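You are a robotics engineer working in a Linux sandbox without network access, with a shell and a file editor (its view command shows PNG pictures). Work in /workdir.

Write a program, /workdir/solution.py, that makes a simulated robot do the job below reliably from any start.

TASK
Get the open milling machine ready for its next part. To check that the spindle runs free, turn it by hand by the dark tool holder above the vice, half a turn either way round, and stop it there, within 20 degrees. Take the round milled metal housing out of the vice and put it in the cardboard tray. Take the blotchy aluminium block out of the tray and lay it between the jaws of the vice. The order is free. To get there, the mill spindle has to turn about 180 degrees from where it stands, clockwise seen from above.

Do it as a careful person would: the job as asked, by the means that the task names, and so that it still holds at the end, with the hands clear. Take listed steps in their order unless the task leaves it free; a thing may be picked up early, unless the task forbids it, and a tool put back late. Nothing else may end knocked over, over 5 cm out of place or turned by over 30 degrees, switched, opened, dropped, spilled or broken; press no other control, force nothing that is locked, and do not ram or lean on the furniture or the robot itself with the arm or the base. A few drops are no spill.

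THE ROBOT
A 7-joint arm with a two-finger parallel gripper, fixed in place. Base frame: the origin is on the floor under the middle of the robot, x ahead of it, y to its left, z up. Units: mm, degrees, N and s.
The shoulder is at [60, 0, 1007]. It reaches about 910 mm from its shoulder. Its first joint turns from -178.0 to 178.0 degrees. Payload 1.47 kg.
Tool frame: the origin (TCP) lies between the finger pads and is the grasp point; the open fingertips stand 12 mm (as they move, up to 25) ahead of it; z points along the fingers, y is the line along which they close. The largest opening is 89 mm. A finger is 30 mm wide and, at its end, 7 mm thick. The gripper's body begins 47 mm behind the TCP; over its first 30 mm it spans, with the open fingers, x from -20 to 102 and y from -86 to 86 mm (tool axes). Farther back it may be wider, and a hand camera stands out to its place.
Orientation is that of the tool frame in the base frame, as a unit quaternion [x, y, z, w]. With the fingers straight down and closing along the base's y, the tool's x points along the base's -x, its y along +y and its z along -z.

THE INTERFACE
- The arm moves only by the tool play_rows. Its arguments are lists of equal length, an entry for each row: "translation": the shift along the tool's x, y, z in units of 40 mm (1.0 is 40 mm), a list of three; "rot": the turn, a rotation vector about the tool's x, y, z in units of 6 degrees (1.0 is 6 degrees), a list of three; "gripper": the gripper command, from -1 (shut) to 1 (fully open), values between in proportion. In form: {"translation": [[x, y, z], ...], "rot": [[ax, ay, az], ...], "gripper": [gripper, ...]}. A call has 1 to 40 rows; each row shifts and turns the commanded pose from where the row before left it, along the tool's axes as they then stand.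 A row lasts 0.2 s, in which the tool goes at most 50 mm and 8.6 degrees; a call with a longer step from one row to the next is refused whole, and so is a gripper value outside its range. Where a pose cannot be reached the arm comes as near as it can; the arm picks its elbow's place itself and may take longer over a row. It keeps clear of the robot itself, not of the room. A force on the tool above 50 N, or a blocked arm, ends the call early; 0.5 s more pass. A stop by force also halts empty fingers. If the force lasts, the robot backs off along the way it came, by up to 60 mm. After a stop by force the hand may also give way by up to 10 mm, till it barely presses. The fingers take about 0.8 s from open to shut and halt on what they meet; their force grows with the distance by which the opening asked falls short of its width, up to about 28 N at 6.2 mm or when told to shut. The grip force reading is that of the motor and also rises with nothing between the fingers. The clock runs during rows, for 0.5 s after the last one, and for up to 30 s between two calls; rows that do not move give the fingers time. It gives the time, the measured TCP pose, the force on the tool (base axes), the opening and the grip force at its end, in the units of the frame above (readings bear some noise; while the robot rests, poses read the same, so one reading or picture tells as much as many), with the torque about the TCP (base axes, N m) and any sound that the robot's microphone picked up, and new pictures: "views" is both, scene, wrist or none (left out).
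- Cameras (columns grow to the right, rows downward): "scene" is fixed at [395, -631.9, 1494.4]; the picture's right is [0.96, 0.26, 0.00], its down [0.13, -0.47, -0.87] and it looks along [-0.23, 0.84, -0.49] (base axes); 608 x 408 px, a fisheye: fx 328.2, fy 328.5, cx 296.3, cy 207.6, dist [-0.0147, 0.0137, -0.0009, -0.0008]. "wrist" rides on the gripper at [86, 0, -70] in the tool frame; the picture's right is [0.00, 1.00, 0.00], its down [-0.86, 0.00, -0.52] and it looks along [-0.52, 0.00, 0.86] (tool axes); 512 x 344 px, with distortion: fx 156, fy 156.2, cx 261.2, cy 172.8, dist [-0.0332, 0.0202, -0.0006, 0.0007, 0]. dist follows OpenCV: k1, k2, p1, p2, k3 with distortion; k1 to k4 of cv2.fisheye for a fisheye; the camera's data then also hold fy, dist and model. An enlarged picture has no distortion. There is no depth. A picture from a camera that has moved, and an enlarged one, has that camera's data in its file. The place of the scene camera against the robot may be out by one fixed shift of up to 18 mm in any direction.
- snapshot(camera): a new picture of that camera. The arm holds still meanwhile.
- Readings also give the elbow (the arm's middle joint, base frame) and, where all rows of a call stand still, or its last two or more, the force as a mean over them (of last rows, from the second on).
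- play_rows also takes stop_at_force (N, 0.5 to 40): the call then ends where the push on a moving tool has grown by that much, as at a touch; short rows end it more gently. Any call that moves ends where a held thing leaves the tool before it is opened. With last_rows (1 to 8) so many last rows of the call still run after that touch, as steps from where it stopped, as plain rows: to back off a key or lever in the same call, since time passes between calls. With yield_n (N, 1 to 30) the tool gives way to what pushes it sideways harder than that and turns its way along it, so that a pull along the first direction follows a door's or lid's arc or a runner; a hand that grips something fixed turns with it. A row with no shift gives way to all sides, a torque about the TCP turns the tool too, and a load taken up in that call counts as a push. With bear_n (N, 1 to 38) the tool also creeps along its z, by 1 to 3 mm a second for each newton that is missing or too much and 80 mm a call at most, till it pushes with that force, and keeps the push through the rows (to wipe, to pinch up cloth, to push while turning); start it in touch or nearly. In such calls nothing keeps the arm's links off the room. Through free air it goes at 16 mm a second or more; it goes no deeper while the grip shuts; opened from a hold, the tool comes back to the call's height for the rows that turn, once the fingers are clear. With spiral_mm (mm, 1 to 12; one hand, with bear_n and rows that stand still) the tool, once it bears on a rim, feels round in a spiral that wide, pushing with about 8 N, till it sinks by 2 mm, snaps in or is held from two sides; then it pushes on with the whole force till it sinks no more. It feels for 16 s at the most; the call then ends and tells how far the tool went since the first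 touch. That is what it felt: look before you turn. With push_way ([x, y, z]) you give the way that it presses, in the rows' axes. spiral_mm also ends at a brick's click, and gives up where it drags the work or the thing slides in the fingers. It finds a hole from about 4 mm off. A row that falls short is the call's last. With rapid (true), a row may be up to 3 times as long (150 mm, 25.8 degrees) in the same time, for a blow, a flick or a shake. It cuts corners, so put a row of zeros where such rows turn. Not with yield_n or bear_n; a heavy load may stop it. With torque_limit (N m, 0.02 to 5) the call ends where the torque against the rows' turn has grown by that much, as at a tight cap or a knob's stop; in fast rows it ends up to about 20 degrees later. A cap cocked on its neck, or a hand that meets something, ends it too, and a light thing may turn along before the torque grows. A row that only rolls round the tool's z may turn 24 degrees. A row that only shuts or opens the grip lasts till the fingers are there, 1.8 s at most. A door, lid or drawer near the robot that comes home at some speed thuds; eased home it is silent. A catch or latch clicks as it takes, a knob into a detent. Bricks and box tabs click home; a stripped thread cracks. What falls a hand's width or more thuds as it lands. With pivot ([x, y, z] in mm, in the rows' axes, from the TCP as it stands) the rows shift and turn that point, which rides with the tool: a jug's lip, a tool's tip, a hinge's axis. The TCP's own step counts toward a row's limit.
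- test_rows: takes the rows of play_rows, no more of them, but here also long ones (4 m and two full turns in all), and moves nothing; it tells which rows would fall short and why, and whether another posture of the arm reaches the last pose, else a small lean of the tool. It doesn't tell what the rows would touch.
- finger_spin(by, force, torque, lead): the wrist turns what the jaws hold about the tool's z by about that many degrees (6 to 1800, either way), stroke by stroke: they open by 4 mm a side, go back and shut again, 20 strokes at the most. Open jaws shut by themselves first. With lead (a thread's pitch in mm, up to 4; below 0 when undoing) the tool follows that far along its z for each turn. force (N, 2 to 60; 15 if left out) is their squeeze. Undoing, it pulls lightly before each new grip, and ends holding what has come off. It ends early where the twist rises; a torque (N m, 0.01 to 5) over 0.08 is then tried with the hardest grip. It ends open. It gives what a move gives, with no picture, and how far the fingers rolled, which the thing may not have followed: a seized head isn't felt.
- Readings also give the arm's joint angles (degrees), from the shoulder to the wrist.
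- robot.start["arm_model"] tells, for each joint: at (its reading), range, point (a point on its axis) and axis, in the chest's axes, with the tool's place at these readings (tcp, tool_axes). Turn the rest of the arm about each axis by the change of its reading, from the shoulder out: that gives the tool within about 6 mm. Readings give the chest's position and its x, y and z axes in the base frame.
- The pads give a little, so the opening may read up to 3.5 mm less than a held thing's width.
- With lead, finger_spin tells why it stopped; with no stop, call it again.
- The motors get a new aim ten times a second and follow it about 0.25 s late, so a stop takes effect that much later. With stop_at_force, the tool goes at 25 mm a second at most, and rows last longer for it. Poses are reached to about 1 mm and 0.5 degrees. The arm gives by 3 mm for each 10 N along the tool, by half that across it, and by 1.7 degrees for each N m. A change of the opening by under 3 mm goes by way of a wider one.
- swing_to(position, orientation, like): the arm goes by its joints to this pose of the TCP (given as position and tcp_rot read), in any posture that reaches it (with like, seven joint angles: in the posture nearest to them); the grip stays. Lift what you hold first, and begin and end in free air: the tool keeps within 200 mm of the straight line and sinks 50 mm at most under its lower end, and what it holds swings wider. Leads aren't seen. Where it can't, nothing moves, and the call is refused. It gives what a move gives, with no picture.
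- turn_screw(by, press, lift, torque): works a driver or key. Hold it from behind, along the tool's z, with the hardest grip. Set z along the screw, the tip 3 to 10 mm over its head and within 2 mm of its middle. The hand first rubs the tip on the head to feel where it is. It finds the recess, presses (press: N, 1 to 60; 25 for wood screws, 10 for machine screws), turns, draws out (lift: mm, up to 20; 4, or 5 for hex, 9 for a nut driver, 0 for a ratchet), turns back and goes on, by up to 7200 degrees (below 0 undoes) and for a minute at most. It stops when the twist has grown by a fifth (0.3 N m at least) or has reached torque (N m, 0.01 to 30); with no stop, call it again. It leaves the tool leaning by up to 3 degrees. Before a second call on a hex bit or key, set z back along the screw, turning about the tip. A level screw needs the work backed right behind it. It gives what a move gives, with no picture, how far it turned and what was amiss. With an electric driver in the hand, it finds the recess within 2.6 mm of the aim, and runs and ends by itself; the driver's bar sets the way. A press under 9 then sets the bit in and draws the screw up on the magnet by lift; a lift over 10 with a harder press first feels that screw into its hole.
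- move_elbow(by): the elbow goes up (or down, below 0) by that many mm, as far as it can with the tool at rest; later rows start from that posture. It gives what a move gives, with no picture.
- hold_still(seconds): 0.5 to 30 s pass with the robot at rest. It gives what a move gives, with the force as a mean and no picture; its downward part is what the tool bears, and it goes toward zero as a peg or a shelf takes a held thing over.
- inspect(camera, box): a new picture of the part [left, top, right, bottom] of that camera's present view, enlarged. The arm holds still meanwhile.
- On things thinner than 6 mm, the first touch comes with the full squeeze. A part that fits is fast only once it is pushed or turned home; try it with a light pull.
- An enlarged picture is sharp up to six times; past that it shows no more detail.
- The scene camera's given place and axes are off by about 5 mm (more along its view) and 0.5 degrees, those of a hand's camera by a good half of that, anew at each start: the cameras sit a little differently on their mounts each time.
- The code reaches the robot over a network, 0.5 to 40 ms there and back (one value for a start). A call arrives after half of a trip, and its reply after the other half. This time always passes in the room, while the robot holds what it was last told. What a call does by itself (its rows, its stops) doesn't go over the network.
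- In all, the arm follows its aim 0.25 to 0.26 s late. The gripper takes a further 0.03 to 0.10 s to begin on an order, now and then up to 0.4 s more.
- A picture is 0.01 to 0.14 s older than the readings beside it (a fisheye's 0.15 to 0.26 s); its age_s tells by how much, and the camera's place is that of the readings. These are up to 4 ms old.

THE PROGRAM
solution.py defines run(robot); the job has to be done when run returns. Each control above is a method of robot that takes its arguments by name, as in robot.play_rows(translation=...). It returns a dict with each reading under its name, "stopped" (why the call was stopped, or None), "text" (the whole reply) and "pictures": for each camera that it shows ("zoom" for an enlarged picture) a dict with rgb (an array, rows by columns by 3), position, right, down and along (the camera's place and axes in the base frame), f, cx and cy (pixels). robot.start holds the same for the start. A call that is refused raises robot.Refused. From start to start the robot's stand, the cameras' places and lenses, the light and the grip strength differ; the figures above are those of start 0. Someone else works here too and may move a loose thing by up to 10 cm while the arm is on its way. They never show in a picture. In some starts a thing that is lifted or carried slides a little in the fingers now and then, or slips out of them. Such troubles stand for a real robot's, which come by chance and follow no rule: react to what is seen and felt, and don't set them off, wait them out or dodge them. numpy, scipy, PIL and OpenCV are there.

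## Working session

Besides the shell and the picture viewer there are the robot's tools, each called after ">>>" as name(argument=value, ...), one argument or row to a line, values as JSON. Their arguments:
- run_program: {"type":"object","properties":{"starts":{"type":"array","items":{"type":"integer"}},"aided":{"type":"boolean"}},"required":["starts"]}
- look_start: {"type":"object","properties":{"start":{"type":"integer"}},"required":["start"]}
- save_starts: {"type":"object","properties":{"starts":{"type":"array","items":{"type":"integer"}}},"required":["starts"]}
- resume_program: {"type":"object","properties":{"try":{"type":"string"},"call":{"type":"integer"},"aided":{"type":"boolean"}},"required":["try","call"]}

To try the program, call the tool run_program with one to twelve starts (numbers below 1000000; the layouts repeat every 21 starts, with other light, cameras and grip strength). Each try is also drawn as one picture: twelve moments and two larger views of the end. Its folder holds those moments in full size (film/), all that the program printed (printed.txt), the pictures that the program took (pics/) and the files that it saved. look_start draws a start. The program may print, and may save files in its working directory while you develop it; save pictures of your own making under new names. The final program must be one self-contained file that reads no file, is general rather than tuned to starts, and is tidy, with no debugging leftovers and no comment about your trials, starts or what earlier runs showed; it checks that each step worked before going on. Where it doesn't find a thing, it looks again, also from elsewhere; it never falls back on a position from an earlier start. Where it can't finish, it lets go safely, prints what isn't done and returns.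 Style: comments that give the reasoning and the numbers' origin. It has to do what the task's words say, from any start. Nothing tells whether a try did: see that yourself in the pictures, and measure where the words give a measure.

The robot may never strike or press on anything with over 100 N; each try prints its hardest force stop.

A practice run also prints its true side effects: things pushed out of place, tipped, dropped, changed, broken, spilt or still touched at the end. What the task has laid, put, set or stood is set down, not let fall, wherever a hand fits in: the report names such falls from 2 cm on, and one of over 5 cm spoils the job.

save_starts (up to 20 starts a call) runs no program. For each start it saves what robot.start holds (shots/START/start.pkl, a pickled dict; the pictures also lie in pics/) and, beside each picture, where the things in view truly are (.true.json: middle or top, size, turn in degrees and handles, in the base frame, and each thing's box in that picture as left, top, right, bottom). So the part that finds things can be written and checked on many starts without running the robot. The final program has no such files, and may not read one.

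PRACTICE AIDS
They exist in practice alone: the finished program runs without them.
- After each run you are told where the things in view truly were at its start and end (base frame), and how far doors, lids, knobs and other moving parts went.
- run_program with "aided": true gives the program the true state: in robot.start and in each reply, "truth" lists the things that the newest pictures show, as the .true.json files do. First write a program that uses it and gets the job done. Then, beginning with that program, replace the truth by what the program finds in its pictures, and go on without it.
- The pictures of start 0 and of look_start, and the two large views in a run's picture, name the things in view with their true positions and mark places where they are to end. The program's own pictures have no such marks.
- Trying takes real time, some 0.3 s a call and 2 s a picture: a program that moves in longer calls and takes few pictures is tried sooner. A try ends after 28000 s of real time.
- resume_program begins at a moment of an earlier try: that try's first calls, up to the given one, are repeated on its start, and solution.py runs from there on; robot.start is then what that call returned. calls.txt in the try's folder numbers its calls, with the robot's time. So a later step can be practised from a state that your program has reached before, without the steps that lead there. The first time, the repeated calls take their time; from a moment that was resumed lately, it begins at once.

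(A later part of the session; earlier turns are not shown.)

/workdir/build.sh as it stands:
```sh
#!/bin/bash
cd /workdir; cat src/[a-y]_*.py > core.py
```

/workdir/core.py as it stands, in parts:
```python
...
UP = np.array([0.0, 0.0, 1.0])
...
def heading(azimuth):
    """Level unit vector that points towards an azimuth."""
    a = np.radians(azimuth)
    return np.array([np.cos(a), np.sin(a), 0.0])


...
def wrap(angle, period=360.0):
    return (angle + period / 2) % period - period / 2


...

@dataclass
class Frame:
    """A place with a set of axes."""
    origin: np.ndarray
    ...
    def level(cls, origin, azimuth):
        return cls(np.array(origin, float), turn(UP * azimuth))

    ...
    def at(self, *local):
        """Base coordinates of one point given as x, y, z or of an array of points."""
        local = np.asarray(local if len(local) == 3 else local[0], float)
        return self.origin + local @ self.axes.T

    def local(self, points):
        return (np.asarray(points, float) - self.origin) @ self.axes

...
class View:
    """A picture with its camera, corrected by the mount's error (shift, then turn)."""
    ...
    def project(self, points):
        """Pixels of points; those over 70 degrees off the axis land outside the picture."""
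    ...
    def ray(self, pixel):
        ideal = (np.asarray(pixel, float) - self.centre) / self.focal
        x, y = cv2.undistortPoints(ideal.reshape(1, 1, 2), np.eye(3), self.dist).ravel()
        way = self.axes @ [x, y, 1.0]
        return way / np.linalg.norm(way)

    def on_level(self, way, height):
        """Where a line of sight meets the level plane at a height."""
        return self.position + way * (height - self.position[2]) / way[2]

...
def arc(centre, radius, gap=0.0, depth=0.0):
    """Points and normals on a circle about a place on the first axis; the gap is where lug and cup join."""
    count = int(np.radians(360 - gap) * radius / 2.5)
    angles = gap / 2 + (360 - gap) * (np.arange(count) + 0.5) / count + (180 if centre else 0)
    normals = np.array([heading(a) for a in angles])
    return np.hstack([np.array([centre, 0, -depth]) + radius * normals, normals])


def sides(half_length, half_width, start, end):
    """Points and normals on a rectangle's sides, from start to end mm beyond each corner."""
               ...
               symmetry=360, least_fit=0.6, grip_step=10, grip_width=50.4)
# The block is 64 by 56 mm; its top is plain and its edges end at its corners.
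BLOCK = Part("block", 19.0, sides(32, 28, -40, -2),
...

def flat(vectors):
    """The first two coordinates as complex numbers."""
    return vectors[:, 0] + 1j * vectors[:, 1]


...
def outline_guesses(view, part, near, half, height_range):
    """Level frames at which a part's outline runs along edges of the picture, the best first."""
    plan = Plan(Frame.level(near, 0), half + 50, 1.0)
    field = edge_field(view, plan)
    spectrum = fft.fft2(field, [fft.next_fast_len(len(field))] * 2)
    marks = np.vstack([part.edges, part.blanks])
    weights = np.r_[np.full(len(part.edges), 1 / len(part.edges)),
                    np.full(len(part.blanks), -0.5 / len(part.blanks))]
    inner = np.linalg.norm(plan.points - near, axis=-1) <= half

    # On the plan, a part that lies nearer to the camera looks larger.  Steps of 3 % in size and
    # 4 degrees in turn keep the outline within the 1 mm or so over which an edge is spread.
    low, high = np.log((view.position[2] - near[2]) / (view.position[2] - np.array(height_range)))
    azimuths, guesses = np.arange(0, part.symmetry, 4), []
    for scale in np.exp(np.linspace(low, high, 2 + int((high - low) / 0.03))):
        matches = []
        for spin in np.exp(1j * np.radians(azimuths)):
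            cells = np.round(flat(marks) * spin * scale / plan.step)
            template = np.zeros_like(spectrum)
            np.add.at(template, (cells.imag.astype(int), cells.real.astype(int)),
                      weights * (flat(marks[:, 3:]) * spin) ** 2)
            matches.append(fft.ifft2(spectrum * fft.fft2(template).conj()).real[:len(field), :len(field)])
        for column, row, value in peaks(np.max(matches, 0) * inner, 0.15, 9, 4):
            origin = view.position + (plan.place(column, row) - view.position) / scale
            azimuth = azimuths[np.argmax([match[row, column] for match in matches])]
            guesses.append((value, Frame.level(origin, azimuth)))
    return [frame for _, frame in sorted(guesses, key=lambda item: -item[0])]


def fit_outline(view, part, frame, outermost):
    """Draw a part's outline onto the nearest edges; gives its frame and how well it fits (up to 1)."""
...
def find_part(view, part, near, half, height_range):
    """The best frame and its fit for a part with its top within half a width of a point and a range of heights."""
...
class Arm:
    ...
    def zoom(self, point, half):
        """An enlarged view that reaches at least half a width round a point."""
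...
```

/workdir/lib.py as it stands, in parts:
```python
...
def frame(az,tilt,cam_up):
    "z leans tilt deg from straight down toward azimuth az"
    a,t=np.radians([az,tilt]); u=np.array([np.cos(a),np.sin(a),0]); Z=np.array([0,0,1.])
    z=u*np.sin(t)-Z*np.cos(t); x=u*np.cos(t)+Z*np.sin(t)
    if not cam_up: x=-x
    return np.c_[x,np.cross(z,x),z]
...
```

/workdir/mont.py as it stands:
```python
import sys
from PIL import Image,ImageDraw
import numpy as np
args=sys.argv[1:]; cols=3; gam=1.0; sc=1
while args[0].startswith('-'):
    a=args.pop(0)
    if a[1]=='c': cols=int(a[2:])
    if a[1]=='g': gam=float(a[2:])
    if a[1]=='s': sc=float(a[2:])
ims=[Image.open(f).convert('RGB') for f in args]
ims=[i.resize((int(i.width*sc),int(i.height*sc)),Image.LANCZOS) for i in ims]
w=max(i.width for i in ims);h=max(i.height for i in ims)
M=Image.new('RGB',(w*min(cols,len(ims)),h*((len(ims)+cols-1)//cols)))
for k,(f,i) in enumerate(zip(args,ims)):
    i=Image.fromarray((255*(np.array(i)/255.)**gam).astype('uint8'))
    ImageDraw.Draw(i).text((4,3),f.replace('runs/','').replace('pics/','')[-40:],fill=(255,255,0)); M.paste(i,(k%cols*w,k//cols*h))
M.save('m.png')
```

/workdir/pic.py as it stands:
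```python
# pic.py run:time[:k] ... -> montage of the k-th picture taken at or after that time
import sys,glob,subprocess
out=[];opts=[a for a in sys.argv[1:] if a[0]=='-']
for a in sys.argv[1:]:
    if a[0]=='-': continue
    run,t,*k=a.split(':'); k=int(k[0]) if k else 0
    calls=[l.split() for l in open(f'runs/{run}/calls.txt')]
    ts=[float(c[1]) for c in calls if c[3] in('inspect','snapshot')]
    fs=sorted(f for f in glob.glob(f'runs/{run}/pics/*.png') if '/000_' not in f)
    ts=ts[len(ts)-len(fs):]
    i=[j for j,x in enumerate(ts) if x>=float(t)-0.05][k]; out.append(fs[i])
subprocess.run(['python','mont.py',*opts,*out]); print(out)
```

>>> run_program(
  starts=[0,3,4,5,19,40],
)

```text
start 0: the program ran to its end; ended at 396 s after 262 calls; force stops 0; side effects: none; picture: runs/056_start0/film.png
truly, at the start (base frame, mm): mill spindle middle [431.0, 361.0, 1273.0], turned to 0.0 degrees (shut 0.0, open 360.0); milled metal housing middle [426.0, 355.0, 944.0], turned -135.0 degrees; cardboard tray middle [218.0, -491.0, 886.0], turned -136.0 degrees; tarnished aluminium block middle [197.0, -469.0, 873.0], turned -135.0 degrees; machine vice top [431.0, 361.0, 930.0], turned -135.0 degrees; screen console middle [292.0, -166.0, 902.0], turned -135.0 degrees; console run button middle [276.0, -290.0, 940.0], slid to -0.0 (shut 0.0, open 2.0)
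truly, at the end (base frame, mm): mill spindle middle [431.0, 361.0, 1273.0], turned to 0.0 degrees (shut 0.0, open 360.0); milled metal housing middle [313.0, -576.0, 871.0], turned 94.0 degrees; cardboard tray middle [218.0, -491.0, 886.0], turned -136.0 degrees; tarnished aluminium block middle [432.0, 360.0, 940.0], turned -46.0 degrees; machine vice top [431.0, 361.0, 930.0], turned -135.0 degrees; vice jaw middle [470.0, 399.0, 935.0], slid to 0.0 (shut 0.0, open 19.0); vice valve middle [-57.0, 438.0, 1070.0], turned to 0.0 degrees (shut 0.0, open 90.0)
truly, parts that move: mill spindle turns from 0 (shut) to 360 (open) degrees: 0 at the start, 0 to 0 on the way, 0 at the end; console run button slides from 0 (shut) to 2 (open) mm: -0 at the start, -0 to -0 on the way, -0 at the end; vice jaw slides from 0 (shut) to 19 (open) mm: 0 at the start, 0 to 0 on the way, 0 at the end; vice valve turns from 0 (shut) to 90 (open) degrees: 0 at the start, 0 to 0 on the way, 0 at the end
Trying again: DROP
Trying again: DROP
Trying again: the hand touched something on its way to the housing
Trying again: DROP
Trying again: DROP

start 3: the program ran to its end; ended at 389 s after 364 calls; force stops 0; side effects: none; picture: runs/056_start3/film.png
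truly, at the start (base frame, mm): mill spindle middle [431.0, 361.0, 1273.0], turned to 0.0 degrees (shut 0.0, open 360.0); milled metal housing middle [426.0, 356.0, 944.0], turned -135.0 degrees; cardboard tray middle [218.0, -491.0, 886.0], turned -136.0 degrees; tarnished aluminium block middle [197.0, -469.0, 873.0], turned -135.0 degrees; machine vice top [431.0, 361.0, 930.0], turned -135.0 degrees
truly, at the end (base frame, mm): milled metal housing middle [318.0, -290.0, 881.0], turned -142.0 degrees; cardboard tray middle [218.0, -491.0, 886.0], turned -136.0 degrees; tarnished aluminium block middle [197.0, -469.0, 873.0], turned -135.0 degrees; machine vice top [431.0, 361.0, 930.0], turned -135.0 degrees; vice jaw middle [470.0, 399.0, 935.0], slid to 0.0 (shut 0.0, open 19.0)
truly, parts that move: mill spindle turns from 0 (shut) to 360 (open) degrees: 0 at the start, 0 to 0 on the way, 0 at the end; console run button slides from 0 (shut) to 2 (open) mm: -0 at the start, -0 to -0 on the way, -0 at the end; vice jaw slides from 0 (shut) to 19 (open) mm: 0 at the start, 0 to 0 on the way, 0 at the end
Trying again: DROP
FAILED the housing was not found 385.8

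start 4: the program ran to its end; ended at 266 s after 171 calls; force stops 0; side effects: none; picture: runs/056_start4/film.png
truly, at the start (base frame, mm): mill spindle middle [502.0, 290.0, 1273.0], turned to 0.0 degrees (shut 0.0, open 360.0); milled metal housing middle [497.0, 285.0, 944.0], turned -135.0 degrees; cardboard tray middle [289.0, -561.0, 886.0], turned -136.0 degrees; tarnished aluminium block middle [268.0, -540.0, 873.0], turned -135.0 degrees; machine vice top [502.0, 290.0, 930.0], turned -135.0 degrees
truly, at the end (base frame, mm): mill spindle middle [502.0, 290.0, 1273.0], turned to 0.0 degrees (shut 0.0, open 360.0); tarnished aluminium block middle [504.0, 289.0, 940.0], turned -45.0 degrees; machine vice top [502.0, 290.0, 930.0], turned -135.0 degrees; vice jaw middle [541.0, 329.0, 935.0], slid to 0.0 (shut 0.0, open 19.0); vice valve middle [14.0, 368.0, 1070.0], turned to 0.0 degrees (shut 0.0, open 90.0)
truly, parts that move: mill spindle turns from 0 (shut) to 360 (open) degrees: 0 at the start, 0 to 0 on the way, 0 at the end; console run button slides from 0 (shut) to 2 (open) mm: -0 at the start, -0 to -0 on the way, -0 at the end; vice jaw slides from 0 (shut) to 19 (open) mm: 0 at the start, 0 to 0 on the way, 0 at the end; vice valve turns from 0 (shut) to 90 (open) degrees: 0 at the start, 0 to 0 on the way, 0 at the end
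Trying again: DROP
Trying again: DROP
Trying again: DROP

start 5: the program ran to its end; ended at 340 s after 352 calls; force stops 0; side effects: part on the floor; picture: runs/056_start5/film.png
truly, at the start (base frame, mm): mill spindle middle [467.0, 325.0, 1273.0], turned to 0.0 degrees (shut 0.0, open 360.0); milled metal housing middle [462.0, 320.0, 944.0], turned -135.0 degrees; cardboard tray middle [254.0, -526.0, 886.0], turned -136.0 degrees; tarnished aluminium block middle [233.0, -505.0, 873.0], turned -135.0 degrees; machine vice top [467.0, 325.0, 930.0], turned -135.0 degrees; spindle head middle [560.0, 418.0, 1506.0], slid to 0.0 (shut 0.0, open 250.0)
truly, at the end (base frame, mm): mill spindle middle [467.0, 325.0, 1273.0], turned to 0.0 degrees (shut 0.0, open 360.0); cardboard tray middle [254.0, -526.0, 886.0], turned -136.0 degrees; tarnished aluminium block middle [233.0, -505.0, 873.0], turned -135.0 degrees; machine vice top [467.0, 325.0, 930.0], turned -135.0 degrees; console run button middle [311.0, -325.0, 940.0], slid to -0.0 (shut 0.0, open 2.0); aluminium block middle [71.0, -579.0, 908.0], turned -135.0 degrees; aluminium block middle [111.0, -620.0, 908.0], turned -135.0 degrees; aluminium block middle [71.0, -580.0, 889.0], turned -135.0 degrees; aluminium block middle [112.0, -620.0, 889.0], turned -135.0 degrees; aluminium block middle [32.0, -539.0, 908.0], turned -135.0 degrees; aluminium block middle [152.0, -660.0, 908.0], turned -135.0 degrees; aluminium block middle [71.0, -580.0, 870.0], turned -135.0 degrees; aluminium block middle [112.0, -620.0, 870.0], turned -135.0 degrees; aluminium block middle [31.0, -539.0, 889.0], turned -135.0 degrees; aluminium block middle [152.0, -660.0, 889.0], turned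 -135.0 degrees; aluminium block middle [32.0, -539.0, 870.0], turned -135.0 degrees
truly, parts that move: mill spindle turns from 0 (shut) to 360 (open) degrees: 0 at the start, 0 to 0 on the way, 0 at the end; spindle head slides from 0 (shut) to 250 (open) mm: 0 at the start, 0 to 0 on the way, 0 at the end; vice valve turns from 0 (shut) to 90 (open) degrees: 0 at the start, 0 to 0 on the way, 0 at the end; vice jaw slides from 0 (shut) to 19 (open) mm: 0 at the start, 0 to 0 on the way, 0 at the end; console run button slides from 0 (shut) to 2 (open) mm: -0 at the start, -0 to -0 on the way, -0 at the end
Trying again: DROP
FAILED the housing was not found 337.1

start 19: the program ran to its end; ended at 480 s after 329 calls; force stops 0; side effects: none; picture: runs/056_start19/film.png
truly, at the start (base frame, mm): milled metal housing middle [250.0, 603.0, 944.0], turned -90.0 degrees; cardboard tray middle [701.0, -143.0, 886.0], turned -91.0 degrees; tarnished aluminium block middle [671.0, -142.0, 873.0], turned -90.0 degrees; machine vice top [250.0, 610.0, 930.0], turned -90.0 degrees; braided console lead middle [408.0, 44.0, 845.0]; console run button middle [600.0, 40.0, 940.0], slid to -0.0 (shut 0.0, open 2.0); screen console middle [524.0, 139.0, 902.0], turned -90.0 degrees
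truly, at the end (base frame, mm): milled metal housing middle [750.0, -77.0, 871.0], turned 173.0 degrees; cardboard tray middle [701.0, -143.0, 886.0], turned -91.0 degrees; tarnished aluminium block middle [249.0, 612.0, 940.0], turned 1.0 degrees; machine vice top [250.0, 610.0, 930.0], turned -90.0 degrees; vice jaw middle [250.0, 665.0, 935.0], slid to 0.0 (shut 0.0, open 19.0)
truly, parts that move: console run button slides from 0 (shut) to 2 (open) mm: -0 at the start, -0 to -0 on the way, -0 at the end; mill spindle turns from 0 (shut) to 360 (open) degrees: 0 at the start, 0 to 0 on the way, 0 at the end; vice jaw slides from 0 (shut) to 19 (open) mm: 0 at the start, 0 to 0 on the way, 0 at the end; coolant reservoir lid turns from 0 (shut) to 92 (open) degrees: -0 at the start, -0 to -0 on the way, -0 at the end; vice valve turns from 0 (shut) to 90 (open) degrees: 0 at the start, 0 to 0 on the way, 0 at the end
Trying again: DROP
Trying again: the hand touched something on its way to the housing
Trying again: the housing is no longer where it was seen
Trying again: the fingers have no room round the housing
Trying again: the fingers have no room round the housing
Trying again: the fingers have no room round the housing
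Trying again: DROP
Trying again: DROP
Trying again: the part slipped out of the fingers
Trying again: the part slipped out of the fingers

start 40: the program ran to its end; ended at 415 s after 409 calls; force stops 0; side effects: part was dropped, not set down; milled metal housing was let fall 17 cm into its place; picture: runs/056_start40/film.png
truly, at the start (base frame, mm): mill spindle middle [250.0, 610.0, 1273.0], turned to 0.0 degrees (shut 0.0, open 360.0); milled metal housing middle [250.0, 603.0, 944.0], turned -90.0 degrees; cardboard tray middle [701.0, -143.0, 886.0], turned -91.0 degrees; tarnished aluminium block middle [671.0, -143.0, 873.0], turned -90.0 degrees; machine vice top [250.0, 610.0, 930.0], turned -90.0 degrees
truly, at the end (base frame, mm): mill spindle middle [250.0, 610.0, 1273.0], turned to 0.0 degrees (shut 0.0, open 360.0); cardboard tray middle [701.0, -143.0, 886.0], turned -91.0 degrees; tarnished aluminium block middle [671.0, -143.0, 873.0], turned -90.0 degrees; machine vice top [250.0, 610.0, 930.0], turned -90.0 degrees; console run button middle [600.0, 40.0, 940.0], slid to -0.0 (shut 0.0, open 2.0); aluminium block middle [610.0, -309.0, 908.0], turned -90.0 degrees; aluminium block middle [667.0, -310.0, 908.0], turned -90.0 degrees; aluminium block middle [610.0, -310.0, 889.0], turned -90.0 degrees; aluminium block middle [667.0, -309.0, 889.0], turned -90.0 degrees; aluminium block middle [553.0, -309.0, 908.0], turned -90.0 degrees; aluminium block middle [724.0, -310.0, 908.0], turned -90.0 degrees; aluminium block middle [610.0, -310.0, 870.0], turned -90.0 degrees; aluminium block middle [667.0, -309.0, 870.0], turned -90.0 degrees; aluminium block middle [553.0, -309.0, 889.0], turned -90.0 degrees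; aluminium block middle [724.0, -310.0, 889.0], turned -90.0 degrees; aluminium block middle [553.0, -309.0, 870.0], turned -90.0 degrees
truly, parts that move: mill spindle turns from 0 (shut) to 360 (open) degrees: 0 at the start, 0 to 0 on the way, 0 at the end; console run button slides from 0 (shut) to 2 (open) mm: -0 at the start, -0 to -0 on the way, -0 at the end; vice valve turns from 0 (shut) to 90 (open) degrees: 0 at the start, 0 to 0 on the way, 0 at the end; cycle start button slides from 0 (shut) to 4 (open) mm: -0 at the start, -0 to -0 on the way, -0 at the end; vice jaw slides from 0 (shut) to 19 (open) mm: 0 at the start, 0 to 0 on the way, 0 at the end; program dial turns from 0 (shut) to 90 (open) degrees: 0 at the start, 0 to 0 on the way, 0 at the end; work light switch turns from 0 (shut) to 90 (open) degrees: 0 at the start, 0 to 0 on the way, 0 at the end; coolant reservoir lid turns from 0 (shut) to 92 (open) degrees: -0 at the start, -0 to -0 on the way, -0 at the end
Trying again: DROP
Trying again: DROP
FAILED the housing was not found 412.1
```

```bash
cd /workdir && for s in 3 5 40 19; do echo == $s; grep -v "examine\|^tray\|^things" runs/056_start$s/dev.txt | cut -c1-260 | head -24; done
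```

```text
== 3
vice [431.7 361.  928.5] 45.0 5 0.12
  confirm 0.83 miss 1.0 dz -1.0
found housing [ 1. -1. 20.] 180 tilt 3 0.83 t 46.4
  stop [ 5.  1. 26.] 0 30 dz -4.8
grasp [ 5.  1. 31.] 0 50.9 0.96 dz 0.9
at [-456. -418.   83.]
changes [(-534, -369, -120, 0.22), (-113, -386, -120, 0.21), (-103, -453, -120, 0.2), (32, -439, 20, 0.17), (-43, -450, -20, 0.15)]
tip 0 [-751. -422.   -4.] 0.0 195.1
tip 0 [ 0.  0. 57.] 0.0 214.6
tip 0 [-0. 25. 57.] 0.0 227.6
tip 0 [  0. -25.  57.] 0.1 242.3
tip 0 [20.  0. 57.] 0.1 255.6
tip 0 [-20.  -0.  57.] 0.0 267.9
tip 0 [-752. -421.   -6.] 0.2 309.7
tip 0 [ 0.  0. 57.] 0.0 328.4
tip 0 [-0. 25. 57.] 0.0 341.1
tip 0 [  0. -25.  57.] 0.0 355.1
tip 0 [20.  0. 57.] 0.0 368.5
tip 0 [-20.  -0.  57.] 0.0 381.2
== 5
vice [466.6 326.2 928.5] 45.0 5 0.12
  confirm 0.81 miss 0.4 dz -2.6
found housing [ 1. -0. 20.] 180 tilt 1 0.81 t 45.9
  stop [ 3.  1. 26.] -10 30 dz -4.4
grasp [ 3.  0. 30.] -10 50.6 0.93 dz 0.4
at [-123. -188.   88.]
changes [(21, 0, 20, 0.31), (96, 131, -120, 0.22), (32, 74, -80, 0.21)]
  confirm 0.68 miss 0.7 dz 48.9
tip 0 [ 0.  0. 57.] 0.2 153.9
tip 0 [-0. 25. 57.] 0.0 167.1
tip 0 [  0. -25.  57.] 0.0 181.5
tip 0 [20. -0. 57.] 0.1 195.6
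tip 0 [-20.   0.  57.] 0.0 208.7
tip 0 [-753. -421.   -2.] 0.4 228.3
tip 0 [ 0.  0. 57.] 0.0 258.3
tip 0 [-0. 25. 57.] 0.0 271.1
tip 0 [  0. -25.  57.] 0.0 284.7
tip 0 [20. -0. 57.] 0.0 298.4
tip 0 [-20.   0.  57.] 0.2 310.9
tip 0 [-753. -421.   -4.] 0.0 331.1
== 40
vice [250.3 610.1 928.9] 90.2 5 0.13
  confirm 0.81 miss 0.6 dz -1.2
found housing [ 1. -1. 20.] 180 tilt 1 0.81 t 45.7
  stop [ 4. -2. 25.] -20 30 dz -5.8
grasp [ 3. -2. 30.] -20 51.4 0.92 dz -0.7
at [ -74. -101.   86.]
changes [(-119, -261, -100, 0.95), (17, -7, 20, 0.34), (-294, -316, 20, 0.24), (-90, -451, -20, 0.2), (-39, -386, 20, 0.17)]
  confirm 0.77 miss 1.1 dz 13.5
found housing [-102. -272. -112.] 102 tilt 2 0.77 t 107.9
  stop [-103. -265. -107.] 1 30 dz -4.6
grasp [-104. -265. -101.] 1 50.6 0.79 dz 1.8
at [-149. -224.   85.]
changes [(-114, -304, -80, 0.91), (17, -5, 20, 0.34), (-45, -510, -60, 0.22), (-134, -154, 40, 0.19), (-30, -580, -100, 0.18)]
tip 0 [ 0.  0. 57.] 0.0 226.4
tip 0 [ 0. 25. 57.] 0.3 239.9
tip 0 [ -0. -25.  57.] 0.0 253.6
tip 0 [20. -0. 57.] 0.0 266.6
tip 0 [-20.   0.  57.] 0.4 279.7
tip 0 [-753. -419.   -7.] 0.0 300.5
tip 0 [ 0.  0. 57.] 0.1 332.1
tip 0 [ 0. 25. 57.] 0.3 345.3
tip 0 [ -0. -25.  57.] 0.2 359.6
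tip 0 [20. -0. 57.] 0.1 373.2
tip 0 [-20.   0.  57.] 0.0 386.5
== 19
vice [250.3 609.9 929. ] 90.1 5 0.23
  confirm 0.79 miss 0.3 dz -2.1
found housing [ 1. -1. 19.] 180 tilt 2 0.79 t 53.6
  stop [ 3. -1. 25.] -21 30 dz -4.6
grasp [ 4. -1. 30.] -21 50.9 0.91 dz 0.6
at [-737. -445.   85.]
  confirm 0.95 miss 0.0 dz 0.1
found housing [-695. -445.  -50.] 78 tilt 1 0.95 t 93.8
  stop [-710. -445.  -28.] -162 30 dz 11.5
  confirm 0.95 miss 0.0 dz 0.4
found housing [-695. -445.  -49.] 78 tilt 0 0.95 t 129.3
  confirm 0.94 miss 0.1 dz 2.5
found housing [-690. -506.  -48.] 83 tilt 0 0.94 t 162.4
  confirm 0.95 miss 0.5 dz -0.2
found housing [-689. -506.  -50.] 83 tilt 1 0.95 t 184.3
  confirm 0.95 miss 0.1 dz -0.4
found housing [-689. -506.  -50.] 83 tilt 0 0.95 t 207.2
  confirm 0.95 miss 0.3 dz 0.5
found housing [-690. -506.  -49.] 83 tilt 0 0.95 t 230.0
  confirm 0.97 miss 0.4 dz -0.1
found block [-755. -420.  -49.] -1 tilt 2 0.97 t 234.9
  stop [-756. -421.  -46.] -91 30 dz -4.0
grasp [-756. -421.  -40.] -91 63.2 0.96 dz 1.6
at [-757. -421.   84.]
```

```bash
cd /workdir && grep examine runs/056_start3/dev.txt | sed -n 4,16p; grep examine runs/056_start40/dev.txt | awk '$2>130 && $2<165' | head -14; T3=$(grep examine runs/056_start3/dev.txt | sed -n 4p | awk '{print $2}'); T40=$(grep examine runs/056_start40/dev.txt | awk '$2>130' | head -1 | awk '{print $2}'); python pic.py -s0.8 056_start3:$T3 056_start3:$T3:1 056_start3:$T3:2 056_start40:$T40 056_start40:$T40:1 056_start40:$T40:2
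```

```text
  examine 94.1 [-534. -369. -115.] 35 0.31
  examine 94.1 [-580. -349.  -69.] 12 0.36
  examine 106.2 [-113. -386. -115.] 35 0.58
  examine 106.2 [ -93. -408. -128.] 12 0.55
  examine 106.2 [ -93. -433. -119.] 12 0.58
  examine 106.2 [ -93. -385. -119.] 12 0.61
  examine 106.2 [ -93. -375. -119.] 12 0.58
  examine 106.2 [-132. -340.  -93.] 12 0.47
  examine 112.3 [ -93. -393. -105.] 15 0.4
  examine 120.5 [-103. -453. -115.] 35 0.52
  examine 120.5 [ -92. -393. -119.] 12 0.6
  examine 120.5 [ -93. -448. -128.] 12 0.55
  examine 120.5 [ -91. -439. -119.] 12 0.57
  examine 161.2 [-114. -304.  -75.] 35 0.46
  examine 161.2 [ -94. -313. -119.] 12 0.55
  examine 161.2 [ -97. -298. -110.] 12 0.52
  examine 161.2 [ -95. -349. -110.] 12 0.58
  examine 161.2 [ -94. -247. -110.] 12 0.57
  examine 161.2 [ -94. -338.  -93.] 12 0.61
  examine 161.2 [-106. -305.  -47.] 12 0.52
  examine 161.2 [ -95. -359.  -84.] 12 0.53
  examine 161.2 [-137. -335.  -54.] 12 0.4
['runs/056_start3/pics/079_zoom.png', 'runs/056_start3/pics/080_zoom.png', 'runs/056_start3/pics/081_zoom.png', 'runs/056_start40/pics/138_zoom.png', 'runs/056_start40/pics/139_zoom.png', 'runs/056_start40/pics/140_zoom.png']
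```

View /workdir/m.png

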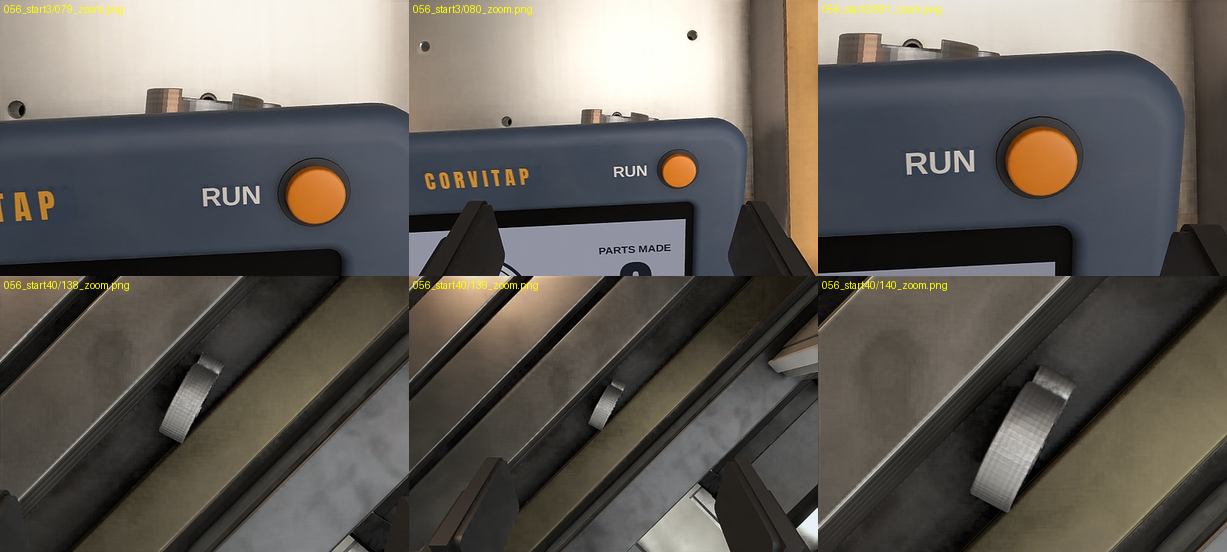

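```bash
cd /workdir && python - <<'EOF'
p='src/c_parts.py'; s=open(p).read()
s=s.replace('''@dataclass
class Part:
    """A flat part, in a frame whose origin is the middle of its top face."""''','''def roller(along, depth, radius, angles):
    """Points and normals on the faces and at the far side of a 17 mm wide cylinder that lies across the frame."""
    middle = np.array([along, 0, -depth])
    rims = [np.r_[middle + [radius * np.sin(a), 8.5 * side, radius * np.cos(a)], 0, side, 0]
            for a in np.radians(angles) for side in (1, -1)]
    return np.array(rims + [np.r_[middle + [np.copysign(radius, along), y, 0], np.copysign(1, along), 0, 0]
                            for y in range(-7, 8, 2)])


@dataclass
class Part:
    """A part as it lies, in a frame whose origin is the middle of its top."""''')
s=s.replace('''# The block is 64 by 56 mm;''','''# After a fall it often stands on its rim, propped up by the lug.  From above it is then a bar.
HOUSING_ON_RIM = Part("housing", 50.4,
                      np.vstack([roller(-0.0, 25.2, 25.2, range(-66, 67, 6)),
                                 roller(28.8, 43.3, 7.1, range(0, 61, 30))]),
                      np.vstack([sides(26, 8.5, 12, 24)] + [sides(12, y, -12, 0) for y in (2, 4)]),
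                      symmetry=360, least_fit=0.6, grip_step=180, grip_width=61.0)
# The block is 64 by 56 mm;''')
s=s.replace('''    azimuths, guesses = np.arange(0, part.symmetry, 4), []
''','''    azimuths, guesses = np.arange(0, part.symmetry, 4), []
    # What lies below the part's top is seen drawn towards the camera's foot, by this share of the way.
    drawn, foot = marks[:, 2] / (marks[:, 2] - (view.position - near)[2]), complex(*(view.position - near)[:2])
''')
s=s.replace('''            cells = np.round(flat(marks) * spin * scale / plan.step)
''','''            cells = np.round(((1 - drawn) * flat(marks) * spin * scale + drawn * foot) / plan.step)
''')
open(p,'w').write(s)
EOF
./build.sh; cat > t39.py <<'EOF'
from core import *
import json,sys
from PIL import Image
def load(f):
    d=json.load(open(f+'.json')); d['rgb']=np.array(Image.open(f+'.png').convert('RGB')); return View(d)
V4=Frame.level((250.3,610.1,929),90)
cases=[('056_start40/pics/138_zoom',(-100,-306,-79),35),('056_start40/pics/140_zoom',(-100,-306,-79),15),('056_start40/pics/139_zoom',(-114,-304,-79),35),
('048_start229/pics/290_zoom',(-97,-327,-79),15),('048_start229/pics/353_zoom',(-97,-327,-79),15),('048_start229/pics/357_zoom',(-97,-327,-79),15),('048_start229/pics/376_zoom',(-741,-541,-15),35),
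('049_start250/pics/289_zoom',(0,-25,50),35),('049_start250/pics/311_zoom',(0,0,50),35),('049_start250/pics/330_zoom',(0,20,50),35),('049_start250/pics/367_zoom',(0,20,50),35),('050_start250/pics/291_zoom',(0,35,50),35)]
ims=[]
for f,loc,half in cases:
    v=load('runs/'+f); top=V4.at(*loc)
    fr,fit=find_part(v,HOUSING_ON_RIM,top,half,(top[2]-22,top[2]+22))
    im=v.rgb.copy()
    if fr:
        fit_outline(v,HOUSING_ON_RIM,fr,False)
        print(f,round(fit,2),np.round(V4.local(fr.origin)),round(wrap(fr.azimuth-90)),'tilt',round(np.degrees(np.arccos(fr.axes[2,2]))),np.round(fit_outline.parts,2))
        for p in v.project(fr.at(HOUSING_ON_RIM.edges[:,:3])): cv2.circle(im,tuple(int(x) for x in p),1,(255,0,0),-1)
    else: print(f,None)
    ims.append(cv2.resize(im,(384,258),interpolation=cv2.INTER_AREA))
Image.fromarray(np.vstack([np.hstack(ims[i:i+4]) for i in range(0,12,4)])).save('m.png')
EOF
python t39.py
```

```text
056_start40/pics/138_zoom 0.89 [ -99. -303.  -87.] -73 tilt 2 [1.   1.   1.   0.11]
056_start40/pics/140_zoom 0.91 [ -99. -303.  -87.] -73 tilt 1 [1.   0.99 1.   0.08]
056_start40/pics/139_zoom 0.89 [ -99. -304.  -86.] -73 tilt 2 [1.   0.99 1.   0.1 ]
048_start229/pics/290_zoom 0.54 [ -82. -331.  -81.] 92 tilt 1 [0.85 0.78 0.94 0.18]
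048_start229/pics/353_zoom 0.76 [ -97. -332.  -90.] 91 tilt 1 [1.   0.88 0.96 0.14]
048_start229/pics/357_zoom 0.79 [ -97. -334.  -84.] 92 tilt 2 [1.   0.91 0.99 0.14]
048_start229/pics/376_zoom 0.8 [-747. -537.  -23.] 0 tilt 4 [0.99 0.94 0.97 0.15]
049_start250/pics/289_zoom 0.69 [  7. -25.  60.] 171 tilt 2 [1.   0.81 0.97 0.19]
049_start250/pics/311_zoom 0.86 [ 7.  7. 51.] -178 tilt 3 [0.99 0.9  0.97 0.1 ]
049_start250/pics/330_zoom 0.41 [-35.  17.  52.] 88 tilt 3 [0.71 0.74 0.84 0.14]
049_start250/pics/367_zoom 0.73 [-11.  18.  56.] 160 tilt 3 [0.99 0.94 1.   0.15]
050_start250/pics/291_zoom 0.81 [ 5. 34. 62.] -179 tilt 3 [0.99 0.94 0.99 0.1 ]
```

View /workdir/m.png

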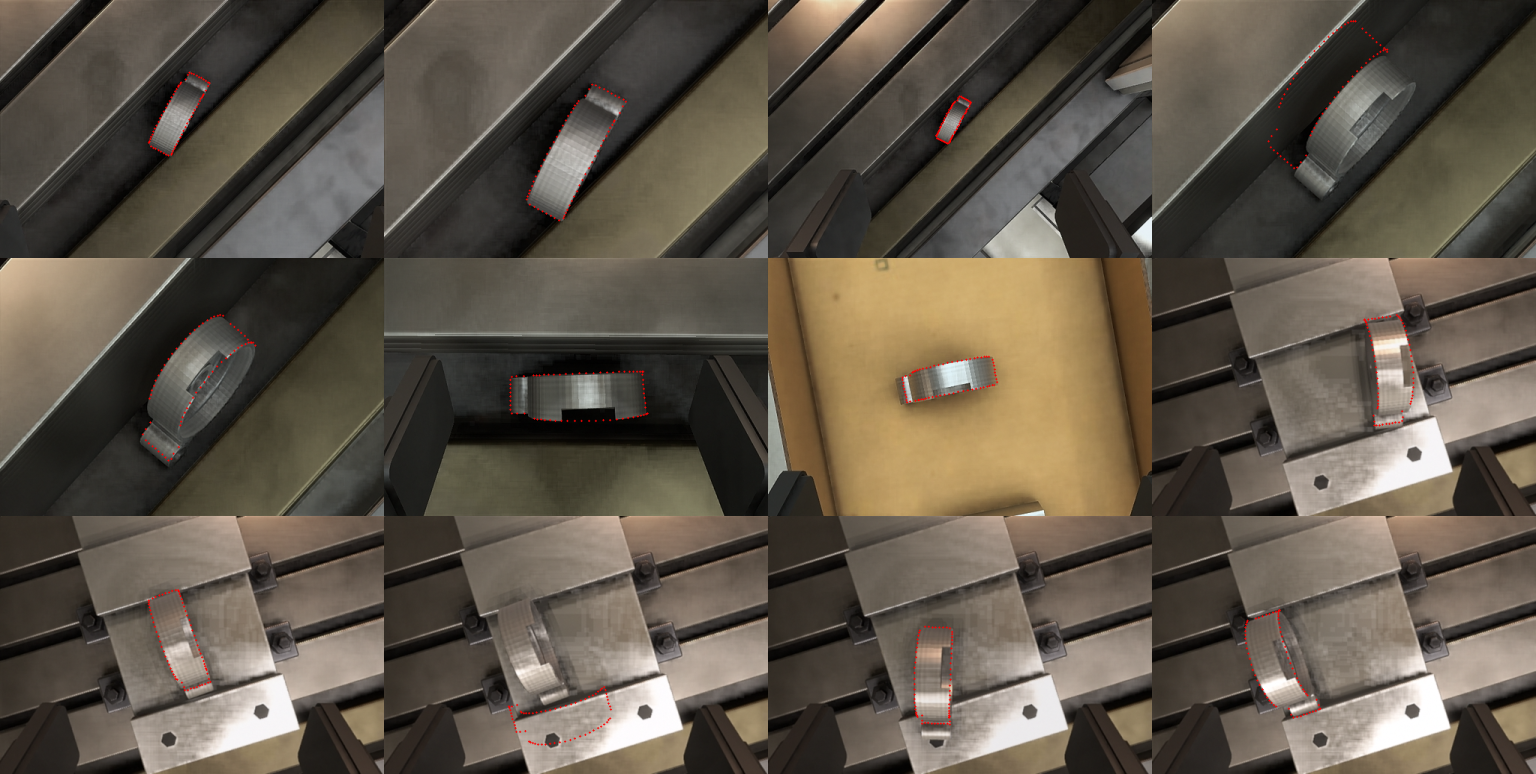

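```bash
cd /workdir && python - <<'EOF'
p='src/c_parts.py'; s=open(p).read()
a=s.index("def roller("); b=s.index("def flat(vectors)")
s=s[:a]+'''def roller(along, depth, radius, angles, end):
    """Points and normals on a 17 mm wide cylinder on its side: on both faces, and across one end (1 or -1)."""
    rims = [(along + radius * np.sin(a), 8.5 * side, radius * np.cos(a) - depth, 0, side, 0)
            for a in np.radians(angles) for side in (1, -1)]
    return np.array(rims + [(along + end * radius, y, -depth, end, 0, 0) for y in range(-7, 8, 2)])


@dataclass
class Part:
    """A part in one way of resting, in a frame whose origin is the middle of its top."""
    name: str
    height: float
    edges: np.ndarray       # a row of place and normal for each point where an edge shows from above
    blanks: np.ndarray      # the same for points where none should: this rules out chance lines
    symmetry: int           # the least turn that leaves the outline the same
    least_fit: float        # a fit below this is taken for chance
    grip_step: int          # the hand may come from every so many degrees round the part
    grip_width: float       # the width across which it is best held

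    @property
    def underside(self):
        return self.edges[:, :3] * [1, 1, 0] - UP * self.height


def block_on_face(length, width, height):
    """The block's top is plain and its edges end at its corners."""
    x, y = length / 2, width / 2
    blanks = [sides(x, y, 3, 12)] + [sides(x - d, y - d, -40, 0)[::3] for d in np.arange(4, y - 4, 3)]
    return Part("block", height, sides(x, y, -40, -2), np.vstack(blanks),
                symmetry=180, least_fit=0.7, grip_step=90, grip_width=length)


BLOCK = block_on_face(64, 56, 19)
# The housing is a cup, 50 mm across, with a bore in its floor and a pierced lug on its side.
# Inside it all edges run round the bore.
HOUSING = Part("housing", 17.0,
               np.vstack([arc(0, 25.2, gap=30), arc(0, 4.9, depth=8.0), arc(34, 7.1, gap=90), arc(34, 4.4)]),
               np.array([np.r_[r * heading(a), heading(a + 90)]
                         for r in range(6, 25, 2) for a in range(r, 360, 20)]),
               symmetry=360, least_fit=0.6, grip_step=10, grip_width=50.4)
# After a fall a part may stand on its edge; the housing is then propped up by its lug.
ON_EDGE = [block_on_face(64, 19, 56), block_on_face(56, 19, 64),
           Part("housing", 50.4, np.vstack([roller(0, 25.2, 25.2, range(-66, 67, 6), -1),
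                                            roller(28.8, 43.3, 7.1, range(0, 61, 30), 1)]),
                np.vstack([sides(26, 8.5, 12, 24), sides(12, 2, -12, 0), sides(12, 4, -12, 0)]),
                symmetry=360, least_fit=0.7, grip_step=90, grip_width=61.0)]


'''+s[b:]
open(p,'w').write(s)
EOF
./build.sh; python - <<'EOF'
import sys; sys.path.insert(0,'/workdir')
import numpy as np, importlib.util
def L(p,n):
    sp=importlib.util.spec_from_file_location(n,p); m=importlib.util.module_from_spec(sp); sys.modules[n]=m; sp.loader.exec_module(m); return m
a=L('/workdir/core.py','a'); b=L('/workdir/solution_047.py','b')
print(np.allclose(a.BLOCK.edges,b.BLOCK.edges), a.BLOCK.blanks.shape,b.BLOCK.blanks.shape, np.allclose(a.BLOCK.blanks,b.BLOCK.blanks), [ (len(p.edges),len(p.blanks)) for p in a.ON_EDGE])
EOF
cat > t40.py <<'EOF'
from core import *
import json,sys,glob
from PIL import Image
from multiprocessing import Pool
def load(f):
    d=json.load(open(f[:-4]+'.json')); d['rgb']=np.array(Image.open(f).convert('RGB')); return View(d)
def one(f):
    v=load(f)
    if v.axes[2,2]>-0.8: return None
    way=v.ray(np.array(v.rgb.shape[1::-1])/2)
    if way[2]>-0.8: return None
    out=[]
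    for part in ON_EDGE:
        best=0
        for h in (850,915):
            top=v.on_level(way,h)
            fr,fit=find_part(v,part,top,35,(h-20,h+20)); best=max(best,fit)
        out.append(round(best,2))
    return f,out
if __name__=='__main__':
    fs=[f for r in ('056_start3','056_start5','050_start250','054_start40') for f in sorted(glob.glob(f'runs/{r}/pics/*zoom.png'))[8:90:2]]
    with Pool(4) as p: res=[r for r in p.map(one,fs) if r]
    a=np.array([r[1] for r in res]); print(len(a)); print(np.percentile(a,[50,90,97,100],axis=0))
    for f,o in res:
        if max(o)>0.62: print(f,o)
EOF
nproc; time python t40.py
```

```text
True (138, 6) (138, 6) True [(52, 40), (48, 38), (68, 76)]
2
133
[[0.52   0.53   0.47  ]
 [0.67   0.68   0.668 ]
 [0.7208 0.7108 0.7104]
 [0.76   0.75   0.81  ]]
runs/056_start3/pics/047_zoom.png [0.7, 0.59, 0.65]
runs/056_start3/pics/085_zoom.png [0.6, 0.63, 0.51]
runs/056_start3/pics/087_zoom.png [0.74, 0.7, 0.56]
runs/056_start3/pics/090_zoom.png [0.71, 0.65, 0.4]
runs/056_start3/pics/092_zoom.png [0.6, 0.71, 0.5]
runs/056_start3/pics/098_zoom.png [0.67, 0.67, 0.58]
runs/056_start3/pics/100_zoom.png [0.65, 0.71, 0.58]
runs/056_start3/pics/102_zoom.png [0.68, 0.73, 0.63]
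runs/056_start3/pics/104_zoom.png [0.74, 0.66, 0.67]
runs/056_start3/pics/106_zoom.png [0.72, 0.7, 0.62]
runs/056_start3/pics/112_zoom.png [0.64, 0.68, 0.71]
runs/056_start3/pics/114_zoom.png [0.64, 0.75, 0.44]
runs/056_start3/pics/116_zoom.png [0.74, 0.69, 0.81]
runs/056_start3/pics/124_zoom.png [0.67, 0.64, 0.46]
runs/056_start3/pics/126_zoom.png [0.65, 0.71, 0.56]
runs/056_start3/pics/135_zoom.png [0.49, 0.59, 0.67]
runs/056_start3/pics/137_zoom.png [0.54, 0.61, 0.68]
runs/056_start3/pics/139_zoom.png [0.51, 0.59, 0.69]
runs/056_start3/pics/141_zoom.png [0.57, 0.53, 0.63]
runs/056_start3/pics/143_zoom.png [0.5, 0.6, 0.69]
runs/056_start3/pics/154_zoom.png [0.65, 0.66, 0.42]
runs/056_start3/pics/167_zoom.png [0.54, 0.57, 0.7]
runs/056_start3/pics/169_zoom.png [0.52, 0.6, 0.69]
runs/056_start3/pics/171_zoom.png [0.53, 0.61, 0.7]
runs/056_start3/pics/187_zoom.png [0.7, 0.66, 0.48]
runs/056_start5/pics/099_zoom.png [0.6, 0.68, 0.51]
runs/056_start5/pics/101_zoom.png [0.68, 0.61, 0.6]
runs/056_start5/pics/108_zoom.png [0.43, 0.55, 0.65]
runs/056_start5/pics/111_zoom.png [0.63, 0.65, 0.48]
runs/056_start5/pics/125_zoom.png [0.47, 0.52, 0.65]
runs/056_start5/pics/127_zoom.png [0.48, 0.55, 0.66]
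runs/056_start5/pics/129_zoom.png [0.48, 0.57, 0.66]
runs/056_start5/pics/131_zoom.png [0.63, 0.56, 0.62]
runs/056_start5/pics/133_zoom.png [0.5, 0.45, 0.64]
runs/056_start5/pics/158_zoom.png [0.62, 0.64, 0.48]
runs/056_start5/pics/162_zoom.png [0.63, 0.64, 0.47]
runs/056_start5/pics/177_zoom.png [0.62, 0.71, 0.44]
runs/056_start5/pics/181_zoom.png [0.57, 0.69, 0.38]
runs/056_start5/pics/193_zoom.png [0.58, 0.64, 0.56]
runs/056_start5/pics/195_zoom.png [0.56, 0.67, 0.35]
runs/056_start5/pics/197_zoom.png [0.52, 0.64, 0.45]
runs/050_start250/pics/192_zoom.png [0.49, 0.53, 0.63]
runs/050_start250/pics/214_zoom.png [0.68, 0.63, 0.62]
runs/050_start250/pics/227_zoom.png [0.67, 0.61, 0.72]
runs/050_start250/pics/238_zoom.png [0.6, 0.62, 0.65]
runs/050_start250/pics/259_zoom.png [0.47, 0.5, 0.64]
runs/050_start250/pics/261_zoom.png [0.53, 0.58, 0.66]
runs/050_start250/pics/263_zoom.png [0.51, 0.57, 0.67]
runs/050_start250/pics/267_zoom.png [0.61, 0.64, 0.21]
runs/050_start250/pics/271_zoom.png [0.69, 0.74, 0.75]
runs/050_start250/pics/277_zoom.png [0.68, 0.64, 0.43]
runs/050_start250/pics/279_zoom.png [0.76, 0.75, 0.81]
runs/050_start250/pics/294_zoom.png [0.6, 0.63, 0.48]
runs/050_start250/pics/296_zoom.png [0.63, 0.68, 0.41]
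real	1m54.107s
user	3m35.476s
sys	0m8.531s
```

```bash
cd /workdir && cat > t41.py <<'EOF'
from core import *
exec(open('t39.py').read().split("V4=")[0].split("from core import *")[1])
V4=Frame.level((250.3,610.1,929),90); P=ON_EDGE[2]
for f,loc,az in (('048_start229/pics/290_zoom',(-97,-333,-86),91),('048_start229/pics/353_zoom',(-97,-333,-86),91),('049_start250/pics/330_zoom',(5,25,52),180)):
    v=load('runs/'+f); top=V4.at(*loc)
    gs=outline_guesses(v,P,top,15,(top[2]-22,top[2]+22))
    print(f,[(np.round(V4.local(g.origin)).astype(int).tolist(),round(wrap(g.azimuth-90)),round(max(fit_outline(v,P,g,o)[1] for o in (0,1)),2)) for g in gs[:10]])
    for o in (False,True):
        fr,fit=fit_outline(v,P,Frame.level(top,90+az),o); print('  seeded',np.round(V4.local(fr.origin)),round(fit,2))
EOF
python t41.py
```

```text
048_start229/pics/290_zoom [([-93, -322, -108], -74, 0.6), ([-95, -321, -100], -74, 0.5), ([-95, -334, -100], 94, 0.79), ([-93, -335, -108], 94, 0.75), ([-97, -333, -93], 94, 0.8), ([-101, -319, -78], -78, 0.62), ([-98, -331, -85], 94, 0.79), ([-97, -320, -93], -74, 0.52), ([-84, -331, -78], 94, 0.47), ([-100, -327, -78], 94, 0.79)]
  seeded [ -98. -330.  -86.] 0.81
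  seeded [ -98. -330.  -86.] 0.73
048_start229/pics/353_zoom [([-92, -322, -108], -70, 0.58), ([-93, -332, -100], 94, 0.76), ([-91, -334, -108], 94, 0.78), ([-108, -319, -64], -78, 0.49), ([-95, -321, -100], -70, 0.52), ([-96, -331, -93], 94, 0.79), ([-98, -331, -85], 94, 0.74), ([-101, -330, -78], 90, 0.74), ([-105, -325, -64], 94, 0.74), ([-99, -319, -85], -70, 0.58)]
  seeded [ -99. -330.  -82.] 0.7
  seeded [-100. -330.  -81.] 0.77
049_start250/pics/330_zoom [([8, 24, 56], -178, 0.74), ([9, 26, 48], -178, 0.75), ([9, 25, 52], -178, 0.76), ([8, 24, 60], -178, 0.76), ([7, 22, 63], -178, 0.79), ([12, 28, 35], 178, 0.6), ([13, 30, 30], 178, 0.79), ([8, 27, 43], -178, 0.74), ([12, 34, 35], -170, 0.49), ([1, 31, 39], 22, 0.46)]
  seeded [ 6. 24. 55.] 0.65
  seeded [ 6. 24. 56.] 0.65
```

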